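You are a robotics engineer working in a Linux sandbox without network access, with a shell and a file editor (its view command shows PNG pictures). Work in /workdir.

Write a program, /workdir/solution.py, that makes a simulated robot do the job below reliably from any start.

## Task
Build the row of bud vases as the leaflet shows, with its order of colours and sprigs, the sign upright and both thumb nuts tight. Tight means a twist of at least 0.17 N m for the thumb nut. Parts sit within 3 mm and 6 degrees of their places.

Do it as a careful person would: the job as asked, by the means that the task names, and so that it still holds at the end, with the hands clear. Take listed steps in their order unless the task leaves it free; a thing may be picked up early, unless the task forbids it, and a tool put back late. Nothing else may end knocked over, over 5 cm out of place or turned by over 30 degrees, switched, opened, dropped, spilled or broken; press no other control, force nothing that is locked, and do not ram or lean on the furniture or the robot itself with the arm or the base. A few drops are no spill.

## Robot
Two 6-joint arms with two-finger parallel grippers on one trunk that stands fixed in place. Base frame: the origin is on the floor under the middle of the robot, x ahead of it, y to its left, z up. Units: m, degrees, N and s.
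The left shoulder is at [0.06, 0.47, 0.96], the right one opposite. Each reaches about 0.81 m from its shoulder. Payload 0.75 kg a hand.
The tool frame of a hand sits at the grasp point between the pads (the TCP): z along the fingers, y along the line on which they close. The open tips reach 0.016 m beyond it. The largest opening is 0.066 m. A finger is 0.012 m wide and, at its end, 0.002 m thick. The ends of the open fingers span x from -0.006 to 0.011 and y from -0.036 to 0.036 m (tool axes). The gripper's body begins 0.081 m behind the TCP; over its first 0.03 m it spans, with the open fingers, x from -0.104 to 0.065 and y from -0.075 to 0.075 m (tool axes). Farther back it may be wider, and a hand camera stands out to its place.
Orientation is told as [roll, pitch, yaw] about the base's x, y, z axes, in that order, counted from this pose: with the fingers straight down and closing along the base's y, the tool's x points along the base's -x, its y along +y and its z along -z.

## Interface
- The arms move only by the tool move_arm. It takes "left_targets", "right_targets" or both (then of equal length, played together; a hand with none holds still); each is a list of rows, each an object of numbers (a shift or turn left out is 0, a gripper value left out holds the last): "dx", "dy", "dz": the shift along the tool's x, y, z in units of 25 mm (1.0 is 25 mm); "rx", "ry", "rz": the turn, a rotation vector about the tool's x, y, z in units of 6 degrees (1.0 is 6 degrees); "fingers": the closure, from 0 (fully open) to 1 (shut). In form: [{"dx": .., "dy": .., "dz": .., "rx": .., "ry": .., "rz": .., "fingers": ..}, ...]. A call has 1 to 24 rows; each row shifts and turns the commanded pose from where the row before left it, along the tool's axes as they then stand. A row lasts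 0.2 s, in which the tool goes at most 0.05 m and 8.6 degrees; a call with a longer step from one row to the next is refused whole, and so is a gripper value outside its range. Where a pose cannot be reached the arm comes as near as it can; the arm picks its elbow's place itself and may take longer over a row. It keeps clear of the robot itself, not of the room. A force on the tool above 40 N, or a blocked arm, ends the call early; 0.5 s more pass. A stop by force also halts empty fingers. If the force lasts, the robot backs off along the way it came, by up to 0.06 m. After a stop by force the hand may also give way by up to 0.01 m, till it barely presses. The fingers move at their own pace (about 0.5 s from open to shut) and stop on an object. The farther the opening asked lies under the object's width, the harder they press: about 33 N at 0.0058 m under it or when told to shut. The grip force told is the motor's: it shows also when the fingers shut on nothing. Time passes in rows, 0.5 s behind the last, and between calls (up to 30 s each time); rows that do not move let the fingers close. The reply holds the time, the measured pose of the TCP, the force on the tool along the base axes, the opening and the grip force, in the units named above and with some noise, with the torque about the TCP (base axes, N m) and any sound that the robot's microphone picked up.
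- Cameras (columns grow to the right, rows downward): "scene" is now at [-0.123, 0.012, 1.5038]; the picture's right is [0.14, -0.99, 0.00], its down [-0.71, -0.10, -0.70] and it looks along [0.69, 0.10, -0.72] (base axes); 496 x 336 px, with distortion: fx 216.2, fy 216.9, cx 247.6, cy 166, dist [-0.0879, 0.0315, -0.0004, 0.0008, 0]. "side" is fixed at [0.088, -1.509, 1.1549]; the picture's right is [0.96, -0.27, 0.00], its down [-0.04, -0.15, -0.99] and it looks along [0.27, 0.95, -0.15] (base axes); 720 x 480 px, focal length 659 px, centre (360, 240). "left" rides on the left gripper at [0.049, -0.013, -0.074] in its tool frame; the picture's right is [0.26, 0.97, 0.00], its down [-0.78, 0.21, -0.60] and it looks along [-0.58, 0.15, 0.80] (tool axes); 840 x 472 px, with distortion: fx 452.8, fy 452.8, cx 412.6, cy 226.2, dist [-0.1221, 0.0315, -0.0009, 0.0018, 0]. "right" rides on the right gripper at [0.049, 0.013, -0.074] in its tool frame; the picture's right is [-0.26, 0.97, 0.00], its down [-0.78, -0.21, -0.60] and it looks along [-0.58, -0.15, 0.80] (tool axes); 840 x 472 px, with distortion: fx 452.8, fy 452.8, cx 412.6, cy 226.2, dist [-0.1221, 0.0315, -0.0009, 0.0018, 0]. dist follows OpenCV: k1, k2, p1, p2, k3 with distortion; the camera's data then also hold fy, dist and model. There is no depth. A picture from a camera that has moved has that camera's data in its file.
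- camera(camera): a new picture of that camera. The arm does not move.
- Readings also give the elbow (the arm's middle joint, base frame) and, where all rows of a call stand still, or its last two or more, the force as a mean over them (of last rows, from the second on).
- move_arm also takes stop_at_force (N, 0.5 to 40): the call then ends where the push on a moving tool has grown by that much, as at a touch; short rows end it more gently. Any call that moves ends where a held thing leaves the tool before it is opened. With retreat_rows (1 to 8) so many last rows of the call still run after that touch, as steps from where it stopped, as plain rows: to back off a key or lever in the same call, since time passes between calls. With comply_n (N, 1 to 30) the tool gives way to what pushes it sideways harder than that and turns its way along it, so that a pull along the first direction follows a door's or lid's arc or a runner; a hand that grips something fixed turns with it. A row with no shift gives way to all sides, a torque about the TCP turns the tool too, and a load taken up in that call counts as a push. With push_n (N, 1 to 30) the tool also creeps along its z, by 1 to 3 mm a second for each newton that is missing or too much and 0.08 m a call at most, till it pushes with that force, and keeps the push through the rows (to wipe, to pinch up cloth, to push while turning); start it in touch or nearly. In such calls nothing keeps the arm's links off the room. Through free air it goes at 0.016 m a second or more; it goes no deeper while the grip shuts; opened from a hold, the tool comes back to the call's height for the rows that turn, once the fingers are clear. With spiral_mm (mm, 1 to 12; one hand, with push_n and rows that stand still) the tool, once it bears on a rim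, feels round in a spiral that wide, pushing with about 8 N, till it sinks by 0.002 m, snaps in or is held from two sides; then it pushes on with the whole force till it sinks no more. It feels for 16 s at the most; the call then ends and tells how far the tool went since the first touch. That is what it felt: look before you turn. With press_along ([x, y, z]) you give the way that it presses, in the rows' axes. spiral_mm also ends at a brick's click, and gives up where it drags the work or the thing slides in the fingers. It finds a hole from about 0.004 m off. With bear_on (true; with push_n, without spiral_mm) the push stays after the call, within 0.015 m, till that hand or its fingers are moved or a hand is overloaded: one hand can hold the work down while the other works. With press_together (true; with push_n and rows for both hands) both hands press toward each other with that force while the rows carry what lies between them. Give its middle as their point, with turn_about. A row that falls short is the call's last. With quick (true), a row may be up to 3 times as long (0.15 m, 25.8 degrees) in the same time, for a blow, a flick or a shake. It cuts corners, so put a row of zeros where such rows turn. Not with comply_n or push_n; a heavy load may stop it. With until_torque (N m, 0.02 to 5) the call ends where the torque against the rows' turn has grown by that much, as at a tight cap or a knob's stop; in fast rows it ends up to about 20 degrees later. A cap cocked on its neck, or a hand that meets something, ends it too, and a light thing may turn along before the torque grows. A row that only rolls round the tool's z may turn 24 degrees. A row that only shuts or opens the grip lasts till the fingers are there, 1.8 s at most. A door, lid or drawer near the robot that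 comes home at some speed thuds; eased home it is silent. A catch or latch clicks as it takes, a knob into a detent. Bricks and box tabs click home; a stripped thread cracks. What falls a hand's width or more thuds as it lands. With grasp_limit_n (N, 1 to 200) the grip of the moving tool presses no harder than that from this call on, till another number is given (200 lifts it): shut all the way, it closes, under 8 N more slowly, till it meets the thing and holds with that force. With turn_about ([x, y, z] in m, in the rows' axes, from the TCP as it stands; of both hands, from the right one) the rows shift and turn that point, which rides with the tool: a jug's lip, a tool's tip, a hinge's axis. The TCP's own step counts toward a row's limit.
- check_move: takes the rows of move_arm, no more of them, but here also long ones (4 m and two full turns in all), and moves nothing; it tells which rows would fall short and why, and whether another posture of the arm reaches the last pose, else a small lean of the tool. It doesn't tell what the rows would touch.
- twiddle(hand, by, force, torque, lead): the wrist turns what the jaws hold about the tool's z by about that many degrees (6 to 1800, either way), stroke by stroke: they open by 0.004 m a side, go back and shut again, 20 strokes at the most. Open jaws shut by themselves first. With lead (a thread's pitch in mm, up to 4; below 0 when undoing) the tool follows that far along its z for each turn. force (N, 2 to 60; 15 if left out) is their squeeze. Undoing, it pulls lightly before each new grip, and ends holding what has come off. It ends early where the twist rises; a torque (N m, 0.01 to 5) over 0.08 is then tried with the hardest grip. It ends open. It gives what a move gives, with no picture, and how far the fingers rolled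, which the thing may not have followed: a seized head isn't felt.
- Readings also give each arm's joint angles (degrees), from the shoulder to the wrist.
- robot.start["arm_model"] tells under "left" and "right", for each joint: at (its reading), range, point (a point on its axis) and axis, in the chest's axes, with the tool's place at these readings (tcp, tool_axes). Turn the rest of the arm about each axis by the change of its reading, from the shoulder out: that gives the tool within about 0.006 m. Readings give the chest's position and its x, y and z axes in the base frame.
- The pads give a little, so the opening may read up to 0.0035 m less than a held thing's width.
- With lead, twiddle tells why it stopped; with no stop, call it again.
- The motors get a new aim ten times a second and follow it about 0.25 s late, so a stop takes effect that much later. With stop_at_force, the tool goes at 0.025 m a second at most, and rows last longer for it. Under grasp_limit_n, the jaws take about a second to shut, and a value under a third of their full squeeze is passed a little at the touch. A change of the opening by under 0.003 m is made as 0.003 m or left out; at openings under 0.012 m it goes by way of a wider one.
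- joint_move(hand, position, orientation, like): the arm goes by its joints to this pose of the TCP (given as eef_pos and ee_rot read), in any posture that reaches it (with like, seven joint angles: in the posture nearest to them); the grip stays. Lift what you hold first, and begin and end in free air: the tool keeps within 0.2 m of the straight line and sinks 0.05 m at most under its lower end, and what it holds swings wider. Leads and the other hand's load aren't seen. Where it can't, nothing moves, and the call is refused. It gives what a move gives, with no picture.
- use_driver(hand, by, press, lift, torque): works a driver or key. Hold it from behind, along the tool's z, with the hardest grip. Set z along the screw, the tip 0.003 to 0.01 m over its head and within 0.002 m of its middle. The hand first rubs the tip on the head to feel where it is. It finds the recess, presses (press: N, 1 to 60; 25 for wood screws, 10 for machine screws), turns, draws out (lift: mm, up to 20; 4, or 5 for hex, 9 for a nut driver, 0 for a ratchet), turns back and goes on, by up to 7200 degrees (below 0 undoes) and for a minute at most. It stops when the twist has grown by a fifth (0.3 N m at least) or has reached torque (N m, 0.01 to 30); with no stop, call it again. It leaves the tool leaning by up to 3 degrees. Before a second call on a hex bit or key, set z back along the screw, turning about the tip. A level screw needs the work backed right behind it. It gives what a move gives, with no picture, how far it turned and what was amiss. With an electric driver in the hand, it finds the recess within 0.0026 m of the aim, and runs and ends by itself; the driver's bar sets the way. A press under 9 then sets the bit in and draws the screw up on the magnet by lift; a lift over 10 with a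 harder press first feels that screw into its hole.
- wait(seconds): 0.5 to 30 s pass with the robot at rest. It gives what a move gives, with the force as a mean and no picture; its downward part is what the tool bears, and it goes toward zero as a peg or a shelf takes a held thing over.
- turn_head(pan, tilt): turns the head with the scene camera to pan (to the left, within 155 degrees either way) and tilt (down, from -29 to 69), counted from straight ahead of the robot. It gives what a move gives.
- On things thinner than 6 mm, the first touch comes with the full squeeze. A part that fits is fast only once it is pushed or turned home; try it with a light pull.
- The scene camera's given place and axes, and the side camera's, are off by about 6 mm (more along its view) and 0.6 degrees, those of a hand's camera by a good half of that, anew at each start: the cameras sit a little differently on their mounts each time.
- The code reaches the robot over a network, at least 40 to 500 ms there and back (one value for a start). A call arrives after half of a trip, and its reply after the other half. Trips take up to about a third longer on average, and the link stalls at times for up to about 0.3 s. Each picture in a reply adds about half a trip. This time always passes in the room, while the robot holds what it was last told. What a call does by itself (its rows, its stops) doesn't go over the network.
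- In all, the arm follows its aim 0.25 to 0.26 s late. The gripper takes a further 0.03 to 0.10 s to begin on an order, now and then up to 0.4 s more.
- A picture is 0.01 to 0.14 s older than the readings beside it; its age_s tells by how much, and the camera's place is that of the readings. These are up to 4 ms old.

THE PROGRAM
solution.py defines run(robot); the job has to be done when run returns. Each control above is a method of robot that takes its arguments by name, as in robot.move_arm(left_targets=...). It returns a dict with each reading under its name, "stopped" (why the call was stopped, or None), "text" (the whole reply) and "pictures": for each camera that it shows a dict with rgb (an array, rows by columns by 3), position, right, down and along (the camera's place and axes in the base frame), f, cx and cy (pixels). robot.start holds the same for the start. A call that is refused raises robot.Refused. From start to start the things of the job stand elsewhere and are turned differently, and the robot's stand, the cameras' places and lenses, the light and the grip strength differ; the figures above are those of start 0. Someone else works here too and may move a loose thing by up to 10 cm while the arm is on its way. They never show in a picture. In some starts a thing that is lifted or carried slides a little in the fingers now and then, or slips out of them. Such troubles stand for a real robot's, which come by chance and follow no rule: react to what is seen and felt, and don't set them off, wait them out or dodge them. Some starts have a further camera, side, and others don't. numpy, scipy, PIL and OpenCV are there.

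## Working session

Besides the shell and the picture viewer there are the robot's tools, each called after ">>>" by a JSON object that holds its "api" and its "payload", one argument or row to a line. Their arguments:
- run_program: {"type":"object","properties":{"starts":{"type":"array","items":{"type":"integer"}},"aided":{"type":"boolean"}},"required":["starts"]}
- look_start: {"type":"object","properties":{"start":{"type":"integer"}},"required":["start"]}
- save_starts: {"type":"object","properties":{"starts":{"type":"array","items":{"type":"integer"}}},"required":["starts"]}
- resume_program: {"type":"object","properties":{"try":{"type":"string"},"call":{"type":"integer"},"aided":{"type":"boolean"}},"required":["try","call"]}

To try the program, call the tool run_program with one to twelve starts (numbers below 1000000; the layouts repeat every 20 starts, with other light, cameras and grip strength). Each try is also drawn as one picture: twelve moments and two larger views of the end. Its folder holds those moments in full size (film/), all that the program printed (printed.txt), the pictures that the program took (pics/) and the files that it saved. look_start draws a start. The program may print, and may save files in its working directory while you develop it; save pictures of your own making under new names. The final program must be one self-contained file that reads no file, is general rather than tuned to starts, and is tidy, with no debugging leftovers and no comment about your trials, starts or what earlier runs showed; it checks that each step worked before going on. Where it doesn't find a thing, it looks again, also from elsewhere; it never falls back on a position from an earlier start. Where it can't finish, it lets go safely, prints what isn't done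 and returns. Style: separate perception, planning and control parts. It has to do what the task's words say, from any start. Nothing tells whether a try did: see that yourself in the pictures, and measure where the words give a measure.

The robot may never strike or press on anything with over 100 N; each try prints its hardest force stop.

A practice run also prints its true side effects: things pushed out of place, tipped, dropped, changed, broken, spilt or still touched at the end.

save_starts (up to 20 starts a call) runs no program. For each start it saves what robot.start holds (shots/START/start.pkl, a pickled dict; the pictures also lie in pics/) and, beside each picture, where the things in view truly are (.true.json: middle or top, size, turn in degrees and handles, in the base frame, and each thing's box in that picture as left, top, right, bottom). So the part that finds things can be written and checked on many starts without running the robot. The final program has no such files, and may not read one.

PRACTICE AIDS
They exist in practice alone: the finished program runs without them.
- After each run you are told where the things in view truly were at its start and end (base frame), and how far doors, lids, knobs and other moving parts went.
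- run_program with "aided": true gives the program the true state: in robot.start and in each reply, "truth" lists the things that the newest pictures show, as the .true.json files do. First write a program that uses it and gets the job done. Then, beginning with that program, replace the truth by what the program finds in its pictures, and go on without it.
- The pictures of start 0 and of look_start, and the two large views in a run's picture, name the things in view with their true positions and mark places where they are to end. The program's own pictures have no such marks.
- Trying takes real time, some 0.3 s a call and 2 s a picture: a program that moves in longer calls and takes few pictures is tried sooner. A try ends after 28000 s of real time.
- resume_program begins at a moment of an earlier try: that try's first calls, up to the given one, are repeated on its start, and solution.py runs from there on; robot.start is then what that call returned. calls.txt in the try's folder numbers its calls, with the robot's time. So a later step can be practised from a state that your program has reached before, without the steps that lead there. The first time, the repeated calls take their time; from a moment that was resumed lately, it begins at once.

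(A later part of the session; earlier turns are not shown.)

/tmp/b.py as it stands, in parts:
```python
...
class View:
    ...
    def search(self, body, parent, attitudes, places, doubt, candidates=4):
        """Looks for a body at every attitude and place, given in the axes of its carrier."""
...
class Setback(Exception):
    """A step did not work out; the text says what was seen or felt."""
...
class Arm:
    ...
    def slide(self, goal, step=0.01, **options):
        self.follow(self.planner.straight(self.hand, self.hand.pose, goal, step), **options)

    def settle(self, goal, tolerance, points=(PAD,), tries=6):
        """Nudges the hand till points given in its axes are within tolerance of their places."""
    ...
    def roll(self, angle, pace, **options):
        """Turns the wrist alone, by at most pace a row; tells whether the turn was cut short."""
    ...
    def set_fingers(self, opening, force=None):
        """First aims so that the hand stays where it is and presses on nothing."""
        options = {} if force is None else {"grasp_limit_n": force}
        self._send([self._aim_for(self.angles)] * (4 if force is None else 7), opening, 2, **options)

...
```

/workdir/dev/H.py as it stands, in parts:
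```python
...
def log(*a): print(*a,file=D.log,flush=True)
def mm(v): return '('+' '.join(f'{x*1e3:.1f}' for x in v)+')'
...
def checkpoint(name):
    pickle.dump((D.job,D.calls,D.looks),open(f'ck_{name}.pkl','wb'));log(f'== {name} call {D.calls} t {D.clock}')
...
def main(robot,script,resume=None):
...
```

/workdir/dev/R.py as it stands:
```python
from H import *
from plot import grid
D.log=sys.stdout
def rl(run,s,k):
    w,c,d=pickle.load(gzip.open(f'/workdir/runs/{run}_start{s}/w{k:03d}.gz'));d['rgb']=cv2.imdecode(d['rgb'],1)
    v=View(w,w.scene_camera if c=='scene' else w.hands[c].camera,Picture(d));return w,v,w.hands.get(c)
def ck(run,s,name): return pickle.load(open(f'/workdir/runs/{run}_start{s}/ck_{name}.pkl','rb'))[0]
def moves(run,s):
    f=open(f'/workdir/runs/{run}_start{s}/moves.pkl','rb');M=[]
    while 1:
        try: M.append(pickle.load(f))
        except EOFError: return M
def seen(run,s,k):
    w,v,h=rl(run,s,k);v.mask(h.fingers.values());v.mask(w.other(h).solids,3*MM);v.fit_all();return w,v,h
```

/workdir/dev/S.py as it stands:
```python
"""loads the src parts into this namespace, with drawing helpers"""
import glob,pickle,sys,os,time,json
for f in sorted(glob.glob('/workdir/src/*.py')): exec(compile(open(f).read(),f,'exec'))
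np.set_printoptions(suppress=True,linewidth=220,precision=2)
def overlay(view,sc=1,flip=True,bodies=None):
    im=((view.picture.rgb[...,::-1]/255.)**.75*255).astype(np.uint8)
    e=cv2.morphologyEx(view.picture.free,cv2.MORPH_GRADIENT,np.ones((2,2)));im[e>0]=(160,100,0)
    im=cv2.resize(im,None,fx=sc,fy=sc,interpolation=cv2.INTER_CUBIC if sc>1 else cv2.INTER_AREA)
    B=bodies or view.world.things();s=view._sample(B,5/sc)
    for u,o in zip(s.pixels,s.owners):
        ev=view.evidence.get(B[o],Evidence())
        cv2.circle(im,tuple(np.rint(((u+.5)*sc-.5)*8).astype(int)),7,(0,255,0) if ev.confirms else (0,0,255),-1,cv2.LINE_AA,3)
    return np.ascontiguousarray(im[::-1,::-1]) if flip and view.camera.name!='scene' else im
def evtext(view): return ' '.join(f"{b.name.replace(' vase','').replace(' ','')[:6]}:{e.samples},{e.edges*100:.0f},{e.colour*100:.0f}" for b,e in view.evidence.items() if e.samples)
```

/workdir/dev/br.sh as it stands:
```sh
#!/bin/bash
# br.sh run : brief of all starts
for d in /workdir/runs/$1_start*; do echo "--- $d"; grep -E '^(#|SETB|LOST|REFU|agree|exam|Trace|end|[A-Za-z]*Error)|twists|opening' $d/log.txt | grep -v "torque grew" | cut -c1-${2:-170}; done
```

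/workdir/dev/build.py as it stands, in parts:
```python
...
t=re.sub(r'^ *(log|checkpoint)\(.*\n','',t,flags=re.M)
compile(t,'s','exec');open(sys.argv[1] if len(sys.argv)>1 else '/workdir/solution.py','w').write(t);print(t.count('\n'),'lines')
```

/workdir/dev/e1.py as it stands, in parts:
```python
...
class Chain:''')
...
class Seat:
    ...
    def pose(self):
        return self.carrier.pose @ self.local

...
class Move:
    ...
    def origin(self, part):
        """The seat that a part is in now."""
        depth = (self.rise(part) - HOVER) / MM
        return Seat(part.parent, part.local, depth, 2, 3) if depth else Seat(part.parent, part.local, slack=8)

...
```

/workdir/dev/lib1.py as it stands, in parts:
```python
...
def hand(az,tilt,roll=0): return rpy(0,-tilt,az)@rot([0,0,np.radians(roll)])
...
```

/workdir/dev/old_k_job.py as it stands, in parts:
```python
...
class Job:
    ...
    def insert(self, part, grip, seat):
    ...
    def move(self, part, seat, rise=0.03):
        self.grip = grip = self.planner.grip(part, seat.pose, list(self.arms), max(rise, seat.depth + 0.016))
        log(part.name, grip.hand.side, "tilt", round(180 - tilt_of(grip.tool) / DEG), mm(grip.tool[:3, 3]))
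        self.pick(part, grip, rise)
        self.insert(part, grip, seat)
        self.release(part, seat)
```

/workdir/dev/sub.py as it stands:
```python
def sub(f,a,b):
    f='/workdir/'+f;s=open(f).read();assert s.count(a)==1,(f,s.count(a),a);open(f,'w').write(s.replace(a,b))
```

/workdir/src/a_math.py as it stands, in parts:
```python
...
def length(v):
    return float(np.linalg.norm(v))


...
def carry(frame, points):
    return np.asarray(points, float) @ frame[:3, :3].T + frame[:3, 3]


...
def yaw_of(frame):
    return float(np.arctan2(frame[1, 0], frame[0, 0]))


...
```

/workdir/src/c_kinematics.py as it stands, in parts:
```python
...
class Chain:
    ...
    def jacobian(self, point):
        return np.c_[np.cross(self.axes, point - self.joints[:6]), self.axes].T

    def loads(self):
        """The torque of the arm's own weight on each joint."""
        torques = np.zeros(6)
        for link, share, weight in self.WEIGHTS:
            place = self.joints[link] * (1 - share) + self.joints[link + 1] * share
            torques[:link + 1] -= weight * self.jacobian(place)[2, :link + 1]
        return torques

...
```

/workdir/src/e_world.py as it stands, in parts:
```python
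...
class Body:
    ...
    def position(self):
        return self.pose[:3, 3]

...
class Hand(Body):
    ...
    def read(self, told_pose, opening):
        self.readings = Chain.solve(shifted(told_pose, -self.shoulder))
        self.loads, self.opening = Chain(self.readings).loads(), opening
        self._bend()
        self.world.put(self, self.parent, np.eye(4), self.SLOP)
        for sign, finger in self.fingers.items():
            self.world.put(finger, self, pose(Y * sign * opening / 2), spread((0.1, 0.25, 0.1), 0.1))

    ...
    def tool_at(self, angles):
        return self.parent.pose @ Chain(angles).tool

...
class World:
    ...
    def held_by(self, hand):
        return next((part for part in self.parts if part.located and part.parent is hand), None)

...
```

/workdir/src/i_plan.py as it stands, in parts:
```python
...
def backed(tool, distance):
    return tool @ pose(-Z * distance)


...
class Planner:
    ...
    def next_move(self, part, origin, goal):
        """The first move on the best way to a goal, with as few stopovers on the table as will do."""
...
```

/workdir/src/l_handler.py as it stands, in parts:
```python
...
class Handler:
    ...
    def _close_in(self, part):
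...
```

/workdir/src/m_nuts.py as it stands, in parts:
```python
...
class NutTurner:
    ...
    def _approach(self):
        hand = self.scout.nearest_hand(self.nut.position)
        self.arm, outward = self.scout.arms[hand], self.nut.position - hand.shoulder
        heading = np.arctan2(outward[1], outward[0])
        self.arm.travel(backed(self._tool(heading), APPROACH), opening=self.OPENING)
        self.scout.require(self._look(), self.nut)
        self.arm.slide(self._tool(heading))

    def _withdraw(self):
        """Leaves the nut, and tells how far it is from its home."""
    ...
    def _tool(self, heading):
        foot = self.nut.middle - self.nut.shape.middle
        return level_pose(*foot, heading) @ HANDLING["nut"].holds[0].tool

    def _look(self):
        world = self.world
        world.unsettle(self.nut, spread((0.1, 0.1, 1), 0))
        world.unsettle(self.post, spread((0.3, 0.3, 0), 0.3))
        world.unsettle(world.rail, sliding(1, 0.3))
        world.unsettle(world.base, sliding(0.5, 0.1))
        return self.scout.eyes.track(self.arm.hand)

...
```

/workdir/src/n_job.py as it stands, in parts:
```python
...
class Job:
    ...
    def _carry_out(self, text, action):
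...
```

View /workdir/dev/m.png

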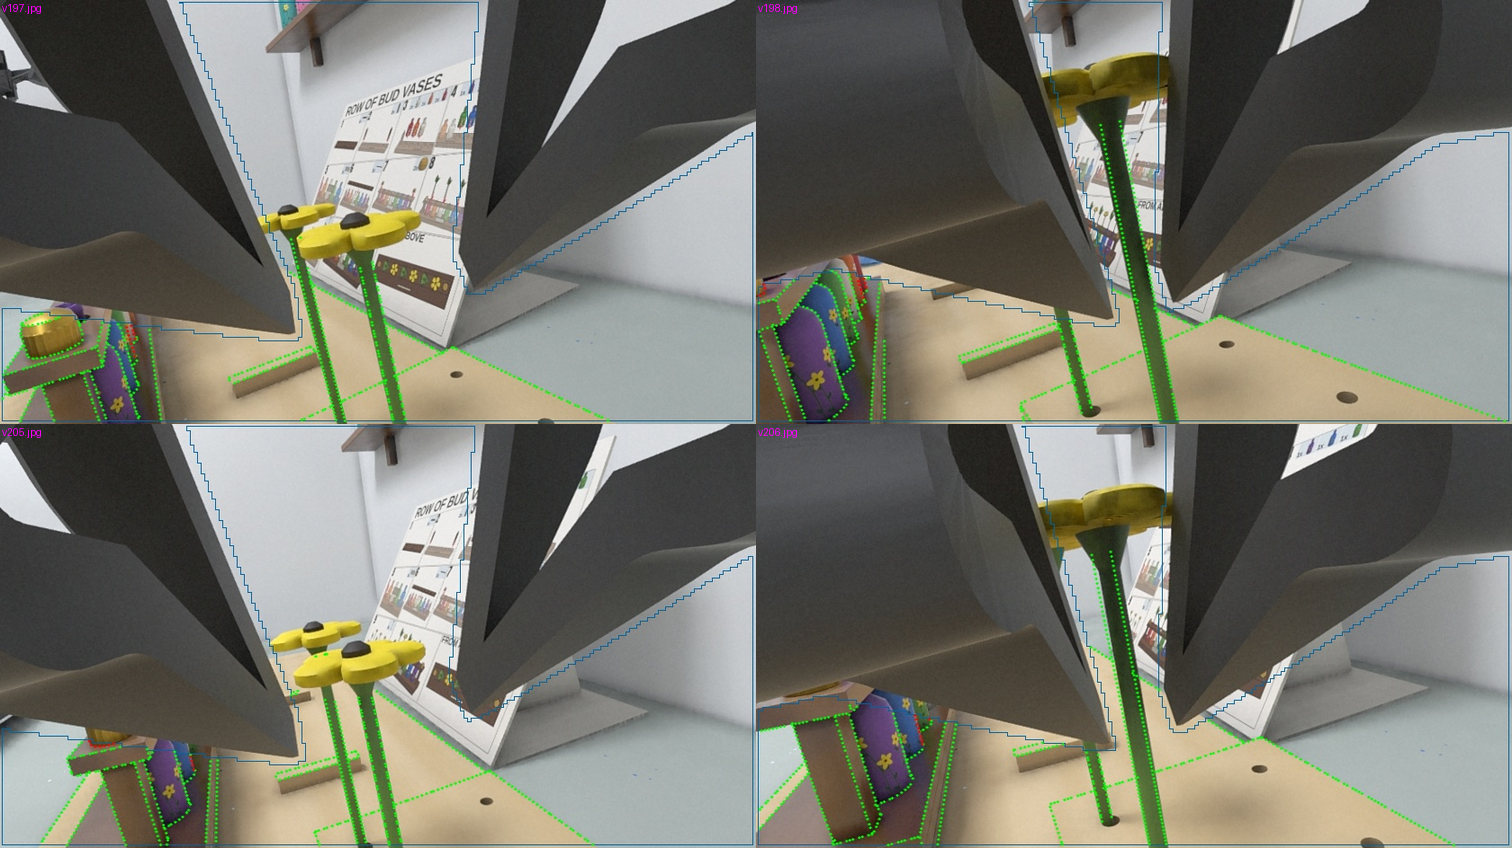

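```bash
cd /workdir; python3 - <<'E'
import re,glob
for f in sorted(glob.glob('runs/025_start*/text.txt'))+['runs/024_start18/text.txt']:
    print(f);seq=[]
    for l in open(f):
        w=re.search(r'right_grip_width: ([\d.]+)',l);g=re.search(r'right_grasp_force: ([\d.]+)',l)
        if not w: continue
        if float(w[1])<.006: seq.append(f'{float(w[1])*1e3:.1f}/{float(g[1]):.0f}')
        elif seq: print('  ',' '.join(seq[:5]),'..',seq[-1]);seq=[]
E
```

```text
runs/025_start11/text.txt
   2.7/17 2.7/17 2.7/17 2.7/17 2.7/17 .. 2.7/17
   3.3/8 3.3/9 3.3/8 3.3/8 3.3/8 .. 3.3/9
   3.3/9 3.3/8 3.3/10 3.3/9 3.3/9 .. 3.3/9
   3.6/7 3.6/6 3.6/6 3.6/7 3.6/7 .. 3.6/7
   2.1/26 .. 2.1/26
   3.9/8 3.6/6 3.6/6 3.6/7 3.6/6 .. 3.6/6
   3.3/8 3.3/8 3.3/8 3.3/8 3.3/8 .. 3.3/8
runs/025_start15/text.txt
   3.4/8 3.4/8 3.4/8 3.4/8 3.4/8 .. 3.4/7
   3.4/8 3.4/8 3.4/8 3.4/8 3.4/8 .. 3.4/8
   3.5/7 3.5/6 3.5/8 3.5/7 3.5/7 .. 3.5/7
   3.4/8 3.4/7 3.4/7 3.4/7 3.4/8 .. 3.4/7
   3.4/8 3.4/7 3.4/7 3.4/8 3.4/8 .. 3.4/8
   3.4/7 3.4/8 3.4/7 3.4/7 3.4/8 .. 3.4/7
runs/025_start4/text.txt
   3.1/11 3.1/11 3.1/11 3.1/11 3.1/10 .. 3.1/11
   3.5/6 3.5/7 3.5/6 3.5/7 3.5/6 .. 3.5/7
   3.4/8 3.4/8 3.4/7 3.4/7 3.4/7 .. 3.4/8
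   3.5/9 3.5/8 3.5/8 3.5/8 3.5/8 .. 3.5/8
   2.8/11 3.1/13 3.1/13 3.1/12 3.1/12 .. 3.1/12
   3.6/6 3.6/7 3.6/7 3.6/7 3.6/7 .. 3.6/7
runs/024_start18/text.txt
   2.8/11 3.2/12 3.2/12 3.2/12 3.2/12 .. 3.2/12
   3.6/7 3.6/7 3.6/7 3.6/7 3.6/7 .. 3.6/7
   3.6/5 3.6/6 3.6/5 3.6/5 3.6/6 .. 3.6/6
   3.2/7 3.2/6 3.2/7 3.2/7 3.2/7 .. 3.2/7
   3.2/7 3.2/6 3.2/7 3.2/6 3.2/6 .. 3.2/7
   3.2/6 3.2/7 3.2/7 3.2/7 3.2/7 .. 3.2/7
```

```bash
cd /workdir; grep "== s7\|== s8\|== s21\|== s19\|== s11\|== s13\|== s12" runs/025_start4/log.txt runs/025_start15/log.txt; cat > solution.py <<'E'
import sys; sys.path.insert(0,'/workdir/dev')
from H import *
def script(j):
    w=j.world;h=j.handler;R=j.scout.link.readings
    for nut in w.nuts:
        t=NutTurner(h,nut,j.seats[nut]);t._approach();arm=t.arm;t._look()
        arm.settle(t._tool(yaw_of(arm.hand.pose)+np.pi),.8*MM)
        T=[]
        for k in range(4): arm.roll(-1*DEG,3*DEG);T.append(arm.twist)
        for k in range(4): arm.roll(1*DEG,3*DEG);T.append(arm.twist)
        log('free',np.round(T,2))
        arm.set_fingers(0,60);T=[];A=[];O=[];a0=arm.hand.readings[5]
        for k in range(36): arm.roll(-(1 if k<20 else 3)*DEG,3.1*DEG);T.append(arm.twist);A.append((arm.hand.readings[5]-a0)/DEG);O.append(arm.hand.opening*1e3)
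        log('undo',np.round(T,2));log('angle',np.round(A).astype(int));log('open',np.round(O,1))
        arm.set_fingers(.036);t._withdraw()
    part=w.sprigs[0];h.origin=h.planner.origin(part);h.move=h.planner.next_move(part,h.origin,j.seats[part]);h._close_in(part);arm=h.arm
    def series(name,cases):
        out=[]
        for asked,limit in cases:
            arm.set_fingers(.014);arm.set_fingers(asked*MM,limit);out.append(f"{asked}/{limit}: {R['right_grip_width']*1e3:.1f},{R['right_grasp_force']}")
        log(name,' | '.join(out))
    series('air',[(a,l) for l in (8,200) for a in (4,3,2.5,1.8)])
    arm.set_fingers(.014);arm.slide(part.pose@h.move.tool);arm.settle(part.pose@h.move.tool,.9*MM)
    series('stem',[(a,l) for l in (5,8,200) for a in (3.5,3,2.5,2.5,1.8)]+[(0,5),(0,5),(0,6),(0,7)])
def run(robot): main(robot,script,('025','s7'))
E
```

```text
runs/025_start4/log.txt:== s21 call 36 t 93.6
runs/025_start4/log.txt:== s19 call 116 t 235.2
runs/025_start4/log.txt:== s13 call 276 t 513.0
runs/025_start4/log.txt:== s12 call 320 t 603.3
runs/025_start4/log.txt:== s11 call 354 t 664.0
runs/025_start4/log.txt:== s8 call 552 t 1191.9
runs/025_start4/log.txt:== s7 call 595 t 1315.8
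runs/025_start15/log.txt:== s21 call 36 t 100.0
runs/025_start15/log.txt:== s19 call 103 t 240.3
runs/025_start15/log.txt:== s13 call 248 t 524.9
runs/025_start15/log.txt:== s12 call 288 t 620.7
runs/025_start15/log.txt:== s11 call 320 t 684.3
runs/025_start15/log.txt:== s8 call 527 t 1257.5
runs/025_start15/log.txt:== s7 call 599 t 1416.2
```

```bash
cd /workdir; cat >> dev/H.py <<'E'
def drops(plan):
    """practice: lets go of parts in mid-carry. plan: {part: [share or None, ...]} for its successive carries"""
    fo=Arm.follow
    def follow(s,path,*a,**k):
        part=s.hand.world.held_by(s.hand)
        if plan.get(part) and length(s.hand.tool_at(path[-1])[:2,3]-s.hand.position[:2])>.06:
            share=plan[part].pop(0)
            if share is not None:
                fo(s,path[:max(1,int(len(path)*share))]);log('DROP',part.name,mm(part.position));f=HANDLING[part.kind]
                s.set_fingers((f.width+(40 if part.kind=='sprig' else 8))*MM);s.set_fingers(f.shut*MM);raise Setback('dropped for practice')
        return fo(s,path,*a,**k)
    Arm.follow=follow
def go_on(j,last=0):
    """runs the steps, skipping those that fail"""
    while len(j.steps)>last:
        if not j._carry_out(*j.steps[0]):
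            log('FAILED',j.steps[0][0]);return False
        del j.steps[0];checkpoint(f's{len(j.steps)}')
    return True
E
python3 - <<'E'
s=open('/workdir/solution.py').read()
s=s.replace("def run(robot)","""    arm.set_fingers(.014);arm.slide(backed(arm.hand.pose,APPROACH))
    Job.ATTEMPTS=5;drops({w.sprigs[0]:[.5],w.sprigs[1]:[.4],w.sprigs[3]:[.5],w.sprigs[4]:[.7],w.sprigs[5]:[.45]});go_on(j)
def run(robot)""")
open('/workdir/solution.py','w').write(s)
E
sed -i 's/SETB|LOST/SETB|DROP|FAILED|REPLAN|TRACK|LOST/' dev/br.sh
```

```text
(no output)
```

>>> {"api": "resume_program", "payload": {
  "try": "025_start4",
  "call": 595
}}

```text
start 4: the program ran to its end; ended at 1489 s after 142 calls; force stops 0; side effects: vr leaf2 is still touched; picture: runs/026_start4/film.png
truly, at the start (base frame, m): vase stand base middle [0.457, 0.022, 0.761], turned -90.0 degrees; square post middle [0.492, -0.243, 0.799], turned -90.0 degrees; square post middle [0.492, -0.323, 0.799], turned -90.0 degrees; red bud vase middle [0.582, 0.277, 0.796], turned -90.0 degrees; money plant sprig middle [0.656, -0.235, 0.835], turned -90.0 degrees; orange bud vase middle [0.497, 0.277, 0.796], turned -40.0 degrees; yellow silk flower middle [0.58, -0.231, 0.824], turned -90.0 degrees; white bud vase middle [0.582, 0.342, 0.796], turned 10.0 degrees; money plant sprig middle [0.656, -0.295, 0.835], turned -90.0 degrees; green bud vase middle [0.497, 0.407, 0.796], turned 60.0 degrees; yellow silk flower middle [0.58, -0.291, 0.824], turned -90.0 degrees; blue bud vase middle [0.582, 0.407, 0.796], turned 110.0 degrees; money plant sprig middle [0.656, -0.355, 0.835], turned -90.0 degrees; purple bud vase middle [0.497, 0.342, 0.796], turned 160.0 degrees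; yellow silk flower middle [0.58, -0.351, 0.824], turned -90.0 degrees; neck rail middle [0.587, 0.022, 0.768], turned -90.0 degrees
truly, at the end (base frame, m): vase stand base middle [0.456, 0.021, 0.761], turned -90.0 degrees; square post middle [0.468, 0.198, 0.805], turned 90.0 degrees; square post middle [0.468, -0.156, 0.805], turned -88.0 degrees; red bud vase middle [0.468, 0.157, 0.811], turned -138.0 degrees; money plant sprig middle [0.656, -0.235, 0.835], turned -90.0 degrees; orange bud vase middle [0.468, 0.102, 0.811], turned -72.0 degrees; yellow silk flower middle [0.579, -0.23, 0.824], turned -90.0 degrees; white bud vase middle [0.468, 0.049, 0.811], turned -36.0 degrees; money plant sprig middle [0.656, -0.295, 0.835], turned -90.0 degrees; green bud vase middle [0.468, -0.005, 0.811], turned 52.0 degrees; yellow silk flower middle [0.579, -0.29, 0.824], turned -90.0 degrees; blue bud vase middle [0.467, -0.06, 0.811], turned 97.0 degrees; money plant sprig middle [0.654, -0.354, 0.835], turned -96.0 degrees; purple bud vase middle [0.467, -0.113, 0.811], turned -171.0 degrees; yellow silk flower middle [0.579, -0.35, 0.824], turned -90.0 degrees; neck rail middle [0.467, 0.021, 0.843], turned -90.0 degrees
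EXC
```

```bash
cd /workdir; grep -E -A1 "^(free|undo|angle|open|air|stem)" runs/026_start4/log.txt | grep -v "^  v\|^--"; dev/br.sh 026
```

```text
free [-0.15 -0.17 -0.14 -0.17  0.14  0.18  0.15  0.17]
undo [-0.07 -0.1  -0.11 -0.15 -0.15 -0.15 -0.21 -0.2  -0.2  -0.2  -0.22 -0.22 -0.17 -0.19 -0.19 -0.21 -0.23 -0.18 -0.2  -0.25 -0.23 -0.24 -0.21 -0.22 -0.17 -0.19 -0.1  -0.16 -0.16 -0.14 -0.15 -0.13 -0.13 -0.13 -0.13 -0.15]
angle [ -1  -2  -3  -4  -5  -6  -7  -8  -9 -10 -10 -12 -13 -14 -14 -16 -17 -18 -18 -19 -22 -25 -28 -31 -35 -37 -41 -43 -47 -50 -52 -56 -59 -62 -65 -68]
open [22.4 22.3 22.3 22.  21.8 21.8 21.8 21.6 21.6 21.6 21.6 21.6 21.6 21.6 21.6 21.6 21.6 21.6 21.6 21.6 21.6 21.6 21.6 21.6 21.6 21.6 21.6 21.6 21.6 21.6 21.6 21.6 21.6 21.6 21.6 21.6]
free [-0.13 -0.1  -0.06 -0.14  0.13  0.12  0.14  0.14]
undo [-0.34 -0.41 -0.37 -0.42 -0.33 -0.33 -0.28 -0.28 -0.29 -0.26 -0.29 -0.26 -0.21 -0.2  -0.19 -0.21 -0.14 -0.21 -0.21 -0.15 -0.11 -0.14 -0.19 -0.14 -0.1  -0.14 -0.09 -0.13 -0.1  -0.12 -0.12 -0.16 -0.18 -0.15 -0.16 -0.11]
angle [  0  -1  -2  -3  -4  -5  -6  -7  -8  -9 -10 -11 -12 -13 -14 -15 -17 -18 -19 -20 -23 -26 -29 -31 -35 -37 -41 -43 -47 -49 -53 -55 -58 -61 -64 -67]
open [22.5 22.5 22.5 22.5 22.5 22.5 22.5 22.5 22.5 22.5 22.5 22.5 22.5 22.5 22.5 22.5 22.5 22.5 22.5 22.5 22.5 22.5 22.5 22.5 22.5 22.5 22.5 22.5 22.5 22.5 22.5 22.5 22.5 22.5 22.5 22.5]
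air 4/8: 5.0,0.1 | 3/8: 2.0,0.0 | 2.5/8: 2.0,0.0 | 1.8/8: 2.0,0.0 | 4/200: 4.1,0.0 | 3/200: 2.0,0.1 | 2.5/200: 2.0,0.0 | 1.8/200: 2.0,0.1
#737 move_arm stopped in row 5 (right hand): the held thing left the tool; the commanded pose is now the measured one {}
--- /workdir/runs/026_start4
#737 move_arm stopped in row 5 (right hand): the held thing left the tool; the commanded pose is now the measured one {}
Traceback (most recent call last):
end call 737 t 1489.2
```

```bash
cd /workdir; awk '/== s9/{f=1} f' runs/025_start4/log.txt | sed '/== s7/q' | cut -c1-150; cat > dev/tw.py <<'E'
import re,sys,json
run,s,side,a,b=sys.argv[1:];out=[]
for l in open(f'/workdir/runs/{run}_start{s}/text.txt'):
    n=int(l.split()[0])
    if int(a)<=n<=int(b) and 'move_arm' in l[:16]:
        g=lambda k:json.loads(re.search(side+'_'+k+r': (\[.*?\]|[-\d.]+)',l)[1])
        print(n,'roll',-g('joint angles')[6],'T',g('wrist_torque'),'F',g('force'),'w',g('grip_width'),g('grasp_force'),'STOP' if 'stopped' in l else '')
E
python3 dev/tw.py 025 4 left 574 593
```

```text
== s9 call 499 t 1061.2
  v126 #503 r 
   friction -0.13011996636175144
  v127 #506 r 
   stroke (3.7 0.7) (1.2 -0.5 18.5) 0.0225 nut:145,80,69
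   friction -0.07002428967107706
  v128 #515 r 
   stroke (2.9 0.7) (0.3 -0.6 20.4) 0.023 nut:144,78,74
   friction -0.1198857320526528
  v129 #524 r 
   stroke (2.1 0.8) (0.9 0.3 19.7) 0.023 nut:138,77,76
   friction -0.09996157409978869
  v130 #535 r 
   stroke (1.3 0.9) (1.9 -0.3 19.1) 0.0224 nut:139,76,76
#539 move_arm stopped in row 9 (right hand): the torque grew by the amount asked; the commanded pose is now the measured one {}
      twists [0.   0.14 0.23 0.3  0.29 0.31 0.29 0.37] 0.0221
  v131 #550 r 
  v132 #552 r 
   gap (1.4 0.8)
== s8 call 552 t 1191.9
  v133 #558 l 
   friction -0.11998840830383548
  v134 #561 l 
   stroke (3.3 0.3) (0.0 -0.1 19.1) 0.0231 nut:148,82,69
   friction -0.07016693228076595
  v135 #571 l 
   stroke (2.5 0.3) (1.2 -0.0 18.8) 0.0227 nut:141,76,64
   friction -0.1494271228990276
  v136 #579 l 
   stroke (2.1 0.3) (0.3 0.1 17.8) 0.0227 nut:143,75,66
      twists [0.   0.23 0.2  0.26 0.22 0.24] 0.0224
  v137 #593 l 
  v138 #595 l 
   gap (1.0 0.3)
== s7 call 595 t 1315.8
574 roll -52.6 T [0.15, 0.03, 0.11] F [3.8, -2.6, 0.8] w 0.0224 30.3 
575 roll 59.8 T [0.0, 0.02, 0.14] F [0.4, -1.6, 0.1] w 0.0224 31.2 
576 roll 165.9 T [0.03, -0.09, 0.16] F [-2.5, 1.8, -0.9] w 0.0224 30.7 
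577 roll 166.0 T [0.03, 0.09, 0.03] F [5.8, -3.9, 0.2] w 0.0364 0.1 
578 roll -165.0 T [-0.01, -0.11, -0.15] F [-6.0, 4.6, -0.6] w 0.0364 0.0 
580 roll -165.3 T [0.06, 0.01, 0.01] F [10.8, -7.5, -2.0] w 0.0364 0.0 
581 roll -165.3 T [-0.02, -0.2, 0.01] F [1.7, -1.4, 0.5] w 0.0227 31.2 
582 roll -53.3 T [0.03, 0.01, 0.18] F [-0.9, 1.2, 0.0] w 0.0225 30.6 
583 roll 59.7 T [0.15, -0.01, 0.16] F [0.0, -0.4, 0.7] w 0.0223 30.8 
584 roll 165.1 T [-0.01, 0.16, 0.39] F [3.6, -3.1, -0.4] w 0.0223 31.0 
585 roll 165.3 T [0.0, 0.21, -0.03] F [7.0, -4.6, 0.4] w 0.0223 30.8 
586 roll 165.9 T [0.01, -0.18, 0.38] F [-2.2, 1.0, 0.6] w 0.0223 31.3 
587 roll 166.9 T [0.02, -0.23, 0.35] F [-2.9, 2.1, -0.1] w 0.0223 31.5 
588 roll 167.5 T [-0.02, 0.2, 0.41] F [6.3, -4.7, 0.9] w 0.0221 31.0 
589 roll 168.3 T [0.11, -0.19, 0.37] F [-2.2, 1.3, -0.1] w 0.0221 31.4 
590 roll 169.2 T [-0.07, 0.18, 0.39] F [9.0, -5.1, 2.0] w 0.0224 31.1 
591 roll 169.3 T [0.02, 0.11, 0.0] F [2.9, -1.8, -0.4] w 0.0364 0.1 
592 roll -0.1 T [-0.03, 0.1, -0.11] F [-1.8, 0.5, -0.8] w 0.0364 0.0 
```

```bash
cd /workdir; cat > solution.py <<'E'
import sys; sys.path.insert(0,'/workdir/dev')
from H import *
def script(j):
    w=j.world;h=j.handler;R=j.scout.link.readings
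    for nut in w.nuts:
        t=NutTurner(h,nut,j.seats[nut]);t._approach();arm=t.arm;hand=arm.hand
        ang=lambda:hand.readings[5]/DEG
        def grab(a):
            arm.set_fingers(.036);arm.roll(a*DEG-hand.readings[5]+1e-3,23*DEG);t._look();arm.settle(t._tool(yaw_of(hand.pose)+np.pi),.8*MM);arm.set_fingers(0,60)
        def until(by,pace,T):
            a=ang();s=arm.roll(by*DEG,pace*DEG,until_torque=T);return f"{T}:{'STOP' if s else 'no'} {ang()-a:.0f}deg r{arm.twist:.2f} w{hand.opening*1e3:.1f}"
        grab(0);log('EX first undo',until(-40,2.4,.17));arm.roll(-50*DEG,4.8*DEG)
        for a,T in ((-100,.2),(-55,.25),(-10,.3),(35,.3),(57,.35)):
            grab(a);o=[until(110,4.8,.1)];arm.set_fingers(0,60);o.append(until(40,2.4,T));arm.set_fingers(0,60);U=[]
            for k in range(16): arm.roll(-3*DEG,3.1*DEG);U.append(int(-arm.twist*100))
            arm.roll(-20*DEG,4.8*DEG)
            log('EX',a,*o,'undo',*U)
        arm.set_fingers(.036);t._withdraw()
    part=w.sprigs[0];h.origin=h.planner.origin(part);h.move=h.planner.next_move(part,h.origin,j.seats[part]);h._close_in(part);arm=h.arm
    def series(name,cases):
        out=[]
        for asked,limit in cases:
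            try: arm.set_fingers(.014);arm.set_fingers(asked*MM,limit)
            except Setback: out.append('X')
            out.append(f"{asked}/{limit}: {R['right_grip_width']*1e3:.1f},{R['right_grasp_force']}")
        log(name,' | '.join(out))
    arm.set_fingers(.014);arm.slide(part.pose@h.move.tool);arm.settle(part.pose@h.move.tool,.9*MM)
    series('EX stem',[(a,l) for l in (200,8) for a in (2.5,2.5,1.8,1.8,1.8,1.2)]+[(0,6),(0,6),(0,7),(0,7)])
def run(robot): main(robot,script,('025','s7'))
E
```

```text
(no output)
```

>>> {"api": "resume_program", "payload": {
  "try": "025_start4",
  "call": 595
}}

```text
start 4: the program ran to its end; ended at 1667 s after 238 calls; force stops 0; side effects: vr knob1 is still touched; picture: runs/027_start4/film.png
truly, at the start (base frame, m): vase stand base middle [0.457, 0.022, 0.761], turned -90.0 degrees; square post middle [0.492, -0.243, 0.799], turned -90.0 degrees; square post middle [0.492, -0.323, 0.799], turned -90.0 degrees; red bud vase middle [0.582, 0.277, 0.796], turned -90.0 degrees; money plant sprig middle [0.656, -0.235, 0.835], turned -90.0 degrees; orange bud vase middle [0.497, 0.277, 0.796], turned -40.0 degrees; yellow silk flower middle [0.58, -0.231, 0.824], turned -90.0 degrees; white bud vase middle [0.582, 0.342, 0.796], turned 10.0 degrees; money plant sprig middle [0.656, -0.295, 0.835], turned -90.0 degrees; green bud vase middle [0.497, 0.407, 0.796], turned 60.0 degrees; yellow silk flower middle [0.58, -0.291, 0.824], turned -90.0 degrees; blue bud vase middle [0.582, 0.407, 0.796], turned 110.0 degrees; money plant sprig middle [0.656, -0.355, 0.835], turned -90.0 degrees; purple bud vase middle [0.497, 0.342, 0.796], turned 160.0 degrees; yellow silk flower middle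 [0.58, -0.351, 0.824], turned -90.0 degrees; neck rail middle [0.587, 0.022, 0.768], turned -90.0 degrees
truly, at the end (base frame, m): vase stand base middle [0.456, 0.022, 0.761], turned -90.0 degrees; square post middle [0.47, 0.198, 0.805], turned 90.0 degrees; square post middle [0.47, -0.155, 0.805], turned -89.0 degrees; red bud vase middle [0.469, 0.157, 0.811], turned -138.0 degrees; money plant sprig middle [0.657, -0.235, 0.835], turned -89.0 degrees; orange bud vase middle [0.469, 0.103, 0.811], turned -72.0 degrees; yellow silk flower middle [0.579, -0.23, 0.824], turned -90.0 degrees; white bud vase middle [0.469, 0.049, 0.811], turned -36.0 degrees; green bud vase middle [0.469, -0.005, 0.811], turned 52.0 degrees; yellow silk flower middle [0.579, -0.29, 0.824], turned -90.0 degrees; blue bud vase middle [0.469, -0.059, 0.811], turned 97.0 degrees; money plant sprig middle [0.657, -0.355, 0.835], turned -89.0 degrees; purple bud vase middle [0.469, -0.113, 0.811], turned -171.0 degrees; yellow silk flower middle [0.579, -0.35, 0.824], turned -90.0 degrees; neck rail middle [0.472, 0.021, 0.843], turned -90.0 degrees; name sign middle [0.425, 0.021, 0.779], turned -90.0 degrees
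EXC
```

```bash
cd /workdir; grep -E "^EX|Error|Setback" runs/027_start4/log.txt; grep -io "sound[^|]*\|heard[^|]*" runs/027_start4/text.txt | sort | uniq -c
```

```text
EX first undo 0.17:no -40deg r-0.21 w22.1
EX -100 0.1:STOP 85deg r-0.35 w22.1 0.2:STOP 11deg r-0.16 w22.3 undo 26 35 30 35 34 31 16 25 13 16 13 12 9 17 11 10
EX -55 0.1:STOP 56deg r-0.33 w22.8 0.25:no 39deg r0.37 w22.1 undo 34 31 25 23 14 14 10 16 14 14 11 18 13 12 11 13
EX -10 0.1:STOP 62deg r-0.34 w23.0 0.3:no 39deg r0.36 w22.4 undo 25 29 31 35 42 33 24 23 17 18 20 17 14 16 15 11
EX 35 0.1:STOP 51deg r-0.28 w22.5 0.3:no 40deg r0.19 w22.3 undo 35 30 23 18 15 15 18 15 11 10 11 22 13 17 11 20
EX 57 0.1:STOP 63deg r-0.36 w22.3 0.35:no 39deg r0.31 w23.0 undo 35 30 21 28 27 18 31 27 32 36 30 45 37 36 27 27
EX first undo 0.17:no -40deg r-0.12 w22.5
EX -100 0.1:STOP 108deg r-0.25 w22.1 0.2:STOP 13deg r-0.21 w22.5 undo 29 33 12 23 34 34 34 28 28 20 17 19 17 13 16 16
EX -55 0.1:STOP 57deg r-0.26 w22.1 0.25:STOP 12deg r-0.14 w22.3 undo 23 35 36 36 22 20 18 13 14 15 15 15 18 10 16 11
    raise Setback(f"the {self.side} arm was stopped: {stopped}")
S.Setback: the right arm was stopped: stopped in row 7 (right hand): the held thing left the tool; the commanded pose is now the measured one
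```

```bash
cd /workdir
cd dev; cat > fr.py <<'E'
from R import *
import re
for run,s in (('025',4),('025',11),('025',15)):
  T={}
  for l in open(f'/workdir/runs/{run}_start{s}/text.txt'): T[int(l.split()[0])]=l
  for side in SIDES:
    rows=[]
    for m in moves(run,s):
        if m['side']!=side or m['held'] or m['push'] is not None: continue
        l=T[m['call']];g=lambda k:np.array(json.loads(re.search(side+'_'+k+r': (\[.*?\])',l)[1]))
        q=g('joint angles')[[0,1,3,4,5,6]]*(-1,1,1,-1,1,-1)*DEG;c=Chain(q)
        tau=np.r_[g('force'),g('wrist_torque')]@c.jacobian(c.tool[:3,3])
        p=np.vstack([m['q0'],m['path']]);d=(p[-1]-p[max(-4,-len(p))])/DEG
        rows.append(np.c_[tau,c.loads(),d,m['senses']])
    A=np.array(rows);o=[]
    for k in range(6):
        a=A[:,k];a=a[(np.abs(a[:,2])>1.5)&(np.sign(a[:,2])==a[:,3])];se=a[:,3]
        M=np.c_[-se,-se*np.abs(a[:,1]),a[:,1]] if k in(1,2,3,4) else np.c_[-se]
        x=np.linalg.lstsq(M,a[:,0],rcond=None)[0];r=(a[:,0]-M@x).std();sd=r*np.sqrt(np.diag(np.linalg.inv(M.T@M)))
        o.append(f"{k}: f{x[0]:.2f}"+(f" mu{x[1]:.2f}+-{sd[1]:.2f} g{x[2]:.2f}" if len(x)>1 else '')+f" r{r:.2f}")
    print(s,side[0],' | '.join(o))
E
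python3 fr.py
```

```text
Traceback (most recent call last):
  File "/workdir/dev/fr.py", line 19, in <module>
    x=np.linalg.lstsq(M,a[:,0],rcond=None)[0];r=(a[:,0]-M@x).std();sd=r*np.sqrt(np.diag(np.linalg.inv(M.T@M)))
                                                                                        ~~~~~~~~~~~~~^^^^^^^
numpy.linalg.LinAlgError: Singular matrix
```

```bash
cd /workdir/dev; sed -i 's/np.linalg.inv(M.T@M)/np.linalg.pinv(M.T@M)/; s/>1.5)&/>.6)\&/' fr.py; python3 fr.py
```

```text
4 l 0: f0.16 r0.55 | 1: f-0.44 mu0.12+-0.06 g0.04 r0.92 | 2: f0.58 mu0.45+-0.35 g0.06 r0.91 | 3: f-0.14 mu-0.14+-0.26 g-0.19 r0.21 | 4: f0.29 mu1.41+-1.35 g-2.12 r1.41 | 5: f0.09 r0.03
4 r 0: f0.74 r4.21 | 1: f-1.35 mu0.33+-0.06 g0.12 r0.87 | 2: f9.86 mu-2.16+-0.88 g0.16 r1.71 | 3: f0.80 mu-1.35+-0.74 g0.29 r0.70 | 4: f0.95 mu-3.88+-1.45 g0.12 r1.51 | 5: f-0.00 r0.10
11 l 0: f0.06 r0.47 | 1: f-0.38 mu0.12+-0.06 g0.04 r1.11 | 2: f-0.44 mu0.75+-0.23 g0.08 r0.80 | 3: f-0.04 mu-0.35+-0.39 g0.09 r0.29 | 4: f0.49 mu0.51+-1.22 g-2.18 r1.37 | 5: f0.06 r0.04
11 r 0: f0.84 r3.88 | 1: f-0.96 mu0.28+-0.06 g0.09 r0.97 | 2: f3.69 mu-0.58+-0.77 g0.12 r1.59 | 3: f0.89 mu-1.15+-1.00 g0.60 r0.78 | 4: f0.68 mu-1.14+-1.39 g-1.72 r1.32 | 5: f-0.00 r0.09
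15 l 0: f0.05 r0.46 | 1: f-0.80 mu0.20+-0.07 g0.04 r1.09 | 2: f-0.44 mu0.71+-0.26 g0.07 r0.69 | 3: f0.03 mu-0.13+-0.27 g-0.67 r0.19 | 4: f0.35 mu0.88+-1.33 g-1.26 r1.34 | 5: f0.05 r0.03
15 r 0: f0.60 r4.31 | 1: f-0.80 mu0.26+-0.06 g0.10 r0.89 | 2: f9.20 mu-1.95+-0.99 g0.17 r1.78 | 3: f0.71 mu-1.14+-0.77 g0.39 r0.64 | 4: f0.90 mu-2.90+-1.54 g0.20 r1.44 | 5: f0.00 r0.10
```

```bash
cd /workdir/dev; python3 - <<'E'
from sub import sub
sub('dev/fr.py',"*(-1,1,1,-1,1,-1)*DEG","*(-SIDES[side],1,1,-SIDES[side],1,-SIDES[side])*DEG")
sub('dev/fr.py',"@c.jacobian(c.tool[:3,3])","@c.jacobian(c.joints[4])")
sub('dev/fr.py',"for k in range(6):","for k in range(6):\n        if k==0: continue")
E
python3 fr.py
```

```text
4 l 1: f0.17 mu0.22+-0.01 g0.07 r0.22 | 2: f1.42 mu-0.11+-0.11 g0.02 r0.28 | 3: f-0.01 mu0.09+-0.06 g0.01 r0.05 | 4: f0.07 mu0.14+-0.05 g0.03 r0.05 | 5: f0.09 r0.03
4 r 1: f0.38 mu0.20+-0.01 g0.08 r0.22 | 2: f1.55 mu-0.12+-0.13 g0.03 r0.26 | 3: f-0.02 mu0.12+-0.05 g0.02 r0.04 | 4: f0.09 mu0.11+-0.03 g0.06 r0.03 | 5: f0.08 r0.03
11 l 1: f0.38 mu0.20+-0.01 g0.07 r0.25 | 2: f1.26 mu-0.04+-0.08 g0.02 r0.27 | 3: f-0.00 mu0.08+-0.04 g-0.06 r0.03 | 4: f0.12 mu0.00+-0.04 g0.09 r0.05 | 5: f0.06 r0.04
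11 r 1: f0.28 mu0.20+-0.02 g0.06 r0.24 | 2: f0.39 mu0.18+-0.11 g0.01 r0.23 | 3: f-0.02 mu0.13+-0.06 g0.01 r0.05 | 4: f0.09 mu0.06+-0.05 g0.12 r0.05 | 5: f0.08 r0.04
15 l 1: f0.31 mu0.20+-0.02 g0.06 r0.25 | 2: f1.41 mu-0.08+-0.09 g0.02 r0.25 | 3: f0.01 mu0.07+-0.05 g0.02 r0.04 | 4: f0.10 mu0.04+-0.05 g0.00 r0.05 | 5: f0.05 r0.03
15 r 1: f0.29 mu0.21+-0.02 g0.07 r0.26 | 2: f1.47 mu-0.10+-0.13 g0.03 r0.23 | 3: f-0.02 mu0.17+-0.07 g-0.04 r0.06 | 4: f0.09 mu0.05+-0.06 g0.06 r0.06 | 5: f0.08 r0.04
```

```bash
cd /workdir; python3 - <<'E'
import glob,re
R=[]
for f in sorted(glob.glob('runs/02[1245]_start*/log.txt')):
    t=open(f).read()
    for m in re.finditer(r'   stroke \(.*?\) \((.*?)\) ([\d.]+).*\n(?:#.*\n)?      twists \[(.*?)\] ([\d.]+)',t):
        T=[float(x) for x in m[3].split()][1:];pk=max((a+b)/2 for a,b in zip(T,T[1:])) if len(T)>1 else sum(T)
        R.append((float(m[1].split()[2]),f"{f[5:8]}/{f.split('start')[1].split('/')[0]:2} ({m[1]}) w{float(m[2])*1e3:.1f}->{float(m[4])*1e3:.1f} n{len(T)} "+' '.join(f'{x*100:.0f}' for x in T[:16])))
for r in sorted(R): print(r[1])
E
grep -h "stroke\|twist" runs/018_start3/log.txt | head -5 | cut -c1-200; for d in runs/02[245]_start*; do echo -n "$(grep -o 'right_grasp_force: [0-9.]*' $d/text.txt | cut -d' ' -f2 | sort -n | tail -3 | head -1) "; done
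```

```text
025/4  (0.3 0.1 17.8) w22.7->22.4 n5 23 20 26 22 24
022/5  (2.6 -0.9 17.9) w22.6->22.1 n3 7 9 29
022/8  (1.4 0.3 18.8) w23.0->21.6 n9 8 12 22 24 24 23 22 22 25
022/6  (1.3 0.4 18.9) w22.3->22.3 n4 2 18 25 32
022/8  (0.9 0.3 19.0) w22.8->22.1 n9 -19 12 18 10 18 19 14 21 13
022/6  (1.1 0.7 19.1) w23.2->23.2 n9 -7 8 11 12 15 8 12 7 6
024/14 (1.4 0.6 19.1) w22.7->23.1 n24 18 13 24 24 23 27 31 24 27 28 28 29 28 25 24 22
025/11 (1.5 0.7 19.1) w22.5->22.2 n12 15 19 28 31 17 28 30 31 30 31 21 33
025/4  (1.9 -0.3 19.1) w22.4->22.1 n7 14 23 30 29 31 29 37
022/4  (1.9 -0.0 19.2) w22.8->22.1 n4 -3 13 22 28
024/17 (0.4 -0.1 19.2) w22.1->21.6 n7 16 22 24 27 24 27 33
022/5  (1.0 -0.1 19.4) w23.1->23.1 n9 -9 12 25 13 13 10 15 12 10
024/14 (2.4 -1.0 19.4) w22.7->22.0 n15 11 16 17 20 18 16 30 27 23 28 24 29 31 31 34
025/15 (1.8 0.7 19.5) w22.9->23.1 n24 9 18 14 18 18 23 20 24 23 18 26 22 32 29 20 21
022/6  (0.8 -0.6 19.6) w22.8->22.3 n4 -17 16 24 35
024/18 (0.5 0.0 19.6) w22.8->22.4 n19 18 18 24 17 22 22 20 27 20 26 22 25 24 26 16 28
025/15 (1.0 -0.7 19.7) w22.9->22.1 n13 6 12 21 17 20 20 21 25 27 26 26 30 34
022/4  (2.0 0.3 19.9) w22.3->22.1 n3 -10 15 26
025/11 (2.0 -0.3 19.9) w22.8->22.2 n10 9 21 18 30 28 28 20 27 30 36
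024/18 (0.7 -0.1 20.0) w22.4->22.0 n12 17 23 20 26 30 29 29 29 30 31 23 34
025/11 (0.8 0.1 20.0) w23.1->22.2 n24 20 21 23 16 17 23 13 18 15 13 11 16 18 8 14 8
022/7  (0.1 0.1 20.1) w22.8->22.6 n9 -9 9 20 13 15 11 12 8 15
022/7  (2.5 -0.7 20.4) w22.8->22.0 n4 -16 1 15 27
024/17 (2.7 -0.3 21.0) w23.0->22.1 n4 29 29 21 33
31.5 27.5 22.6 33.5 26.5 29.3 33.4 33.3 32.1 33.4 33.7 30.4 33.3 33.5 33.5 33.5 30.5 31.7 
```

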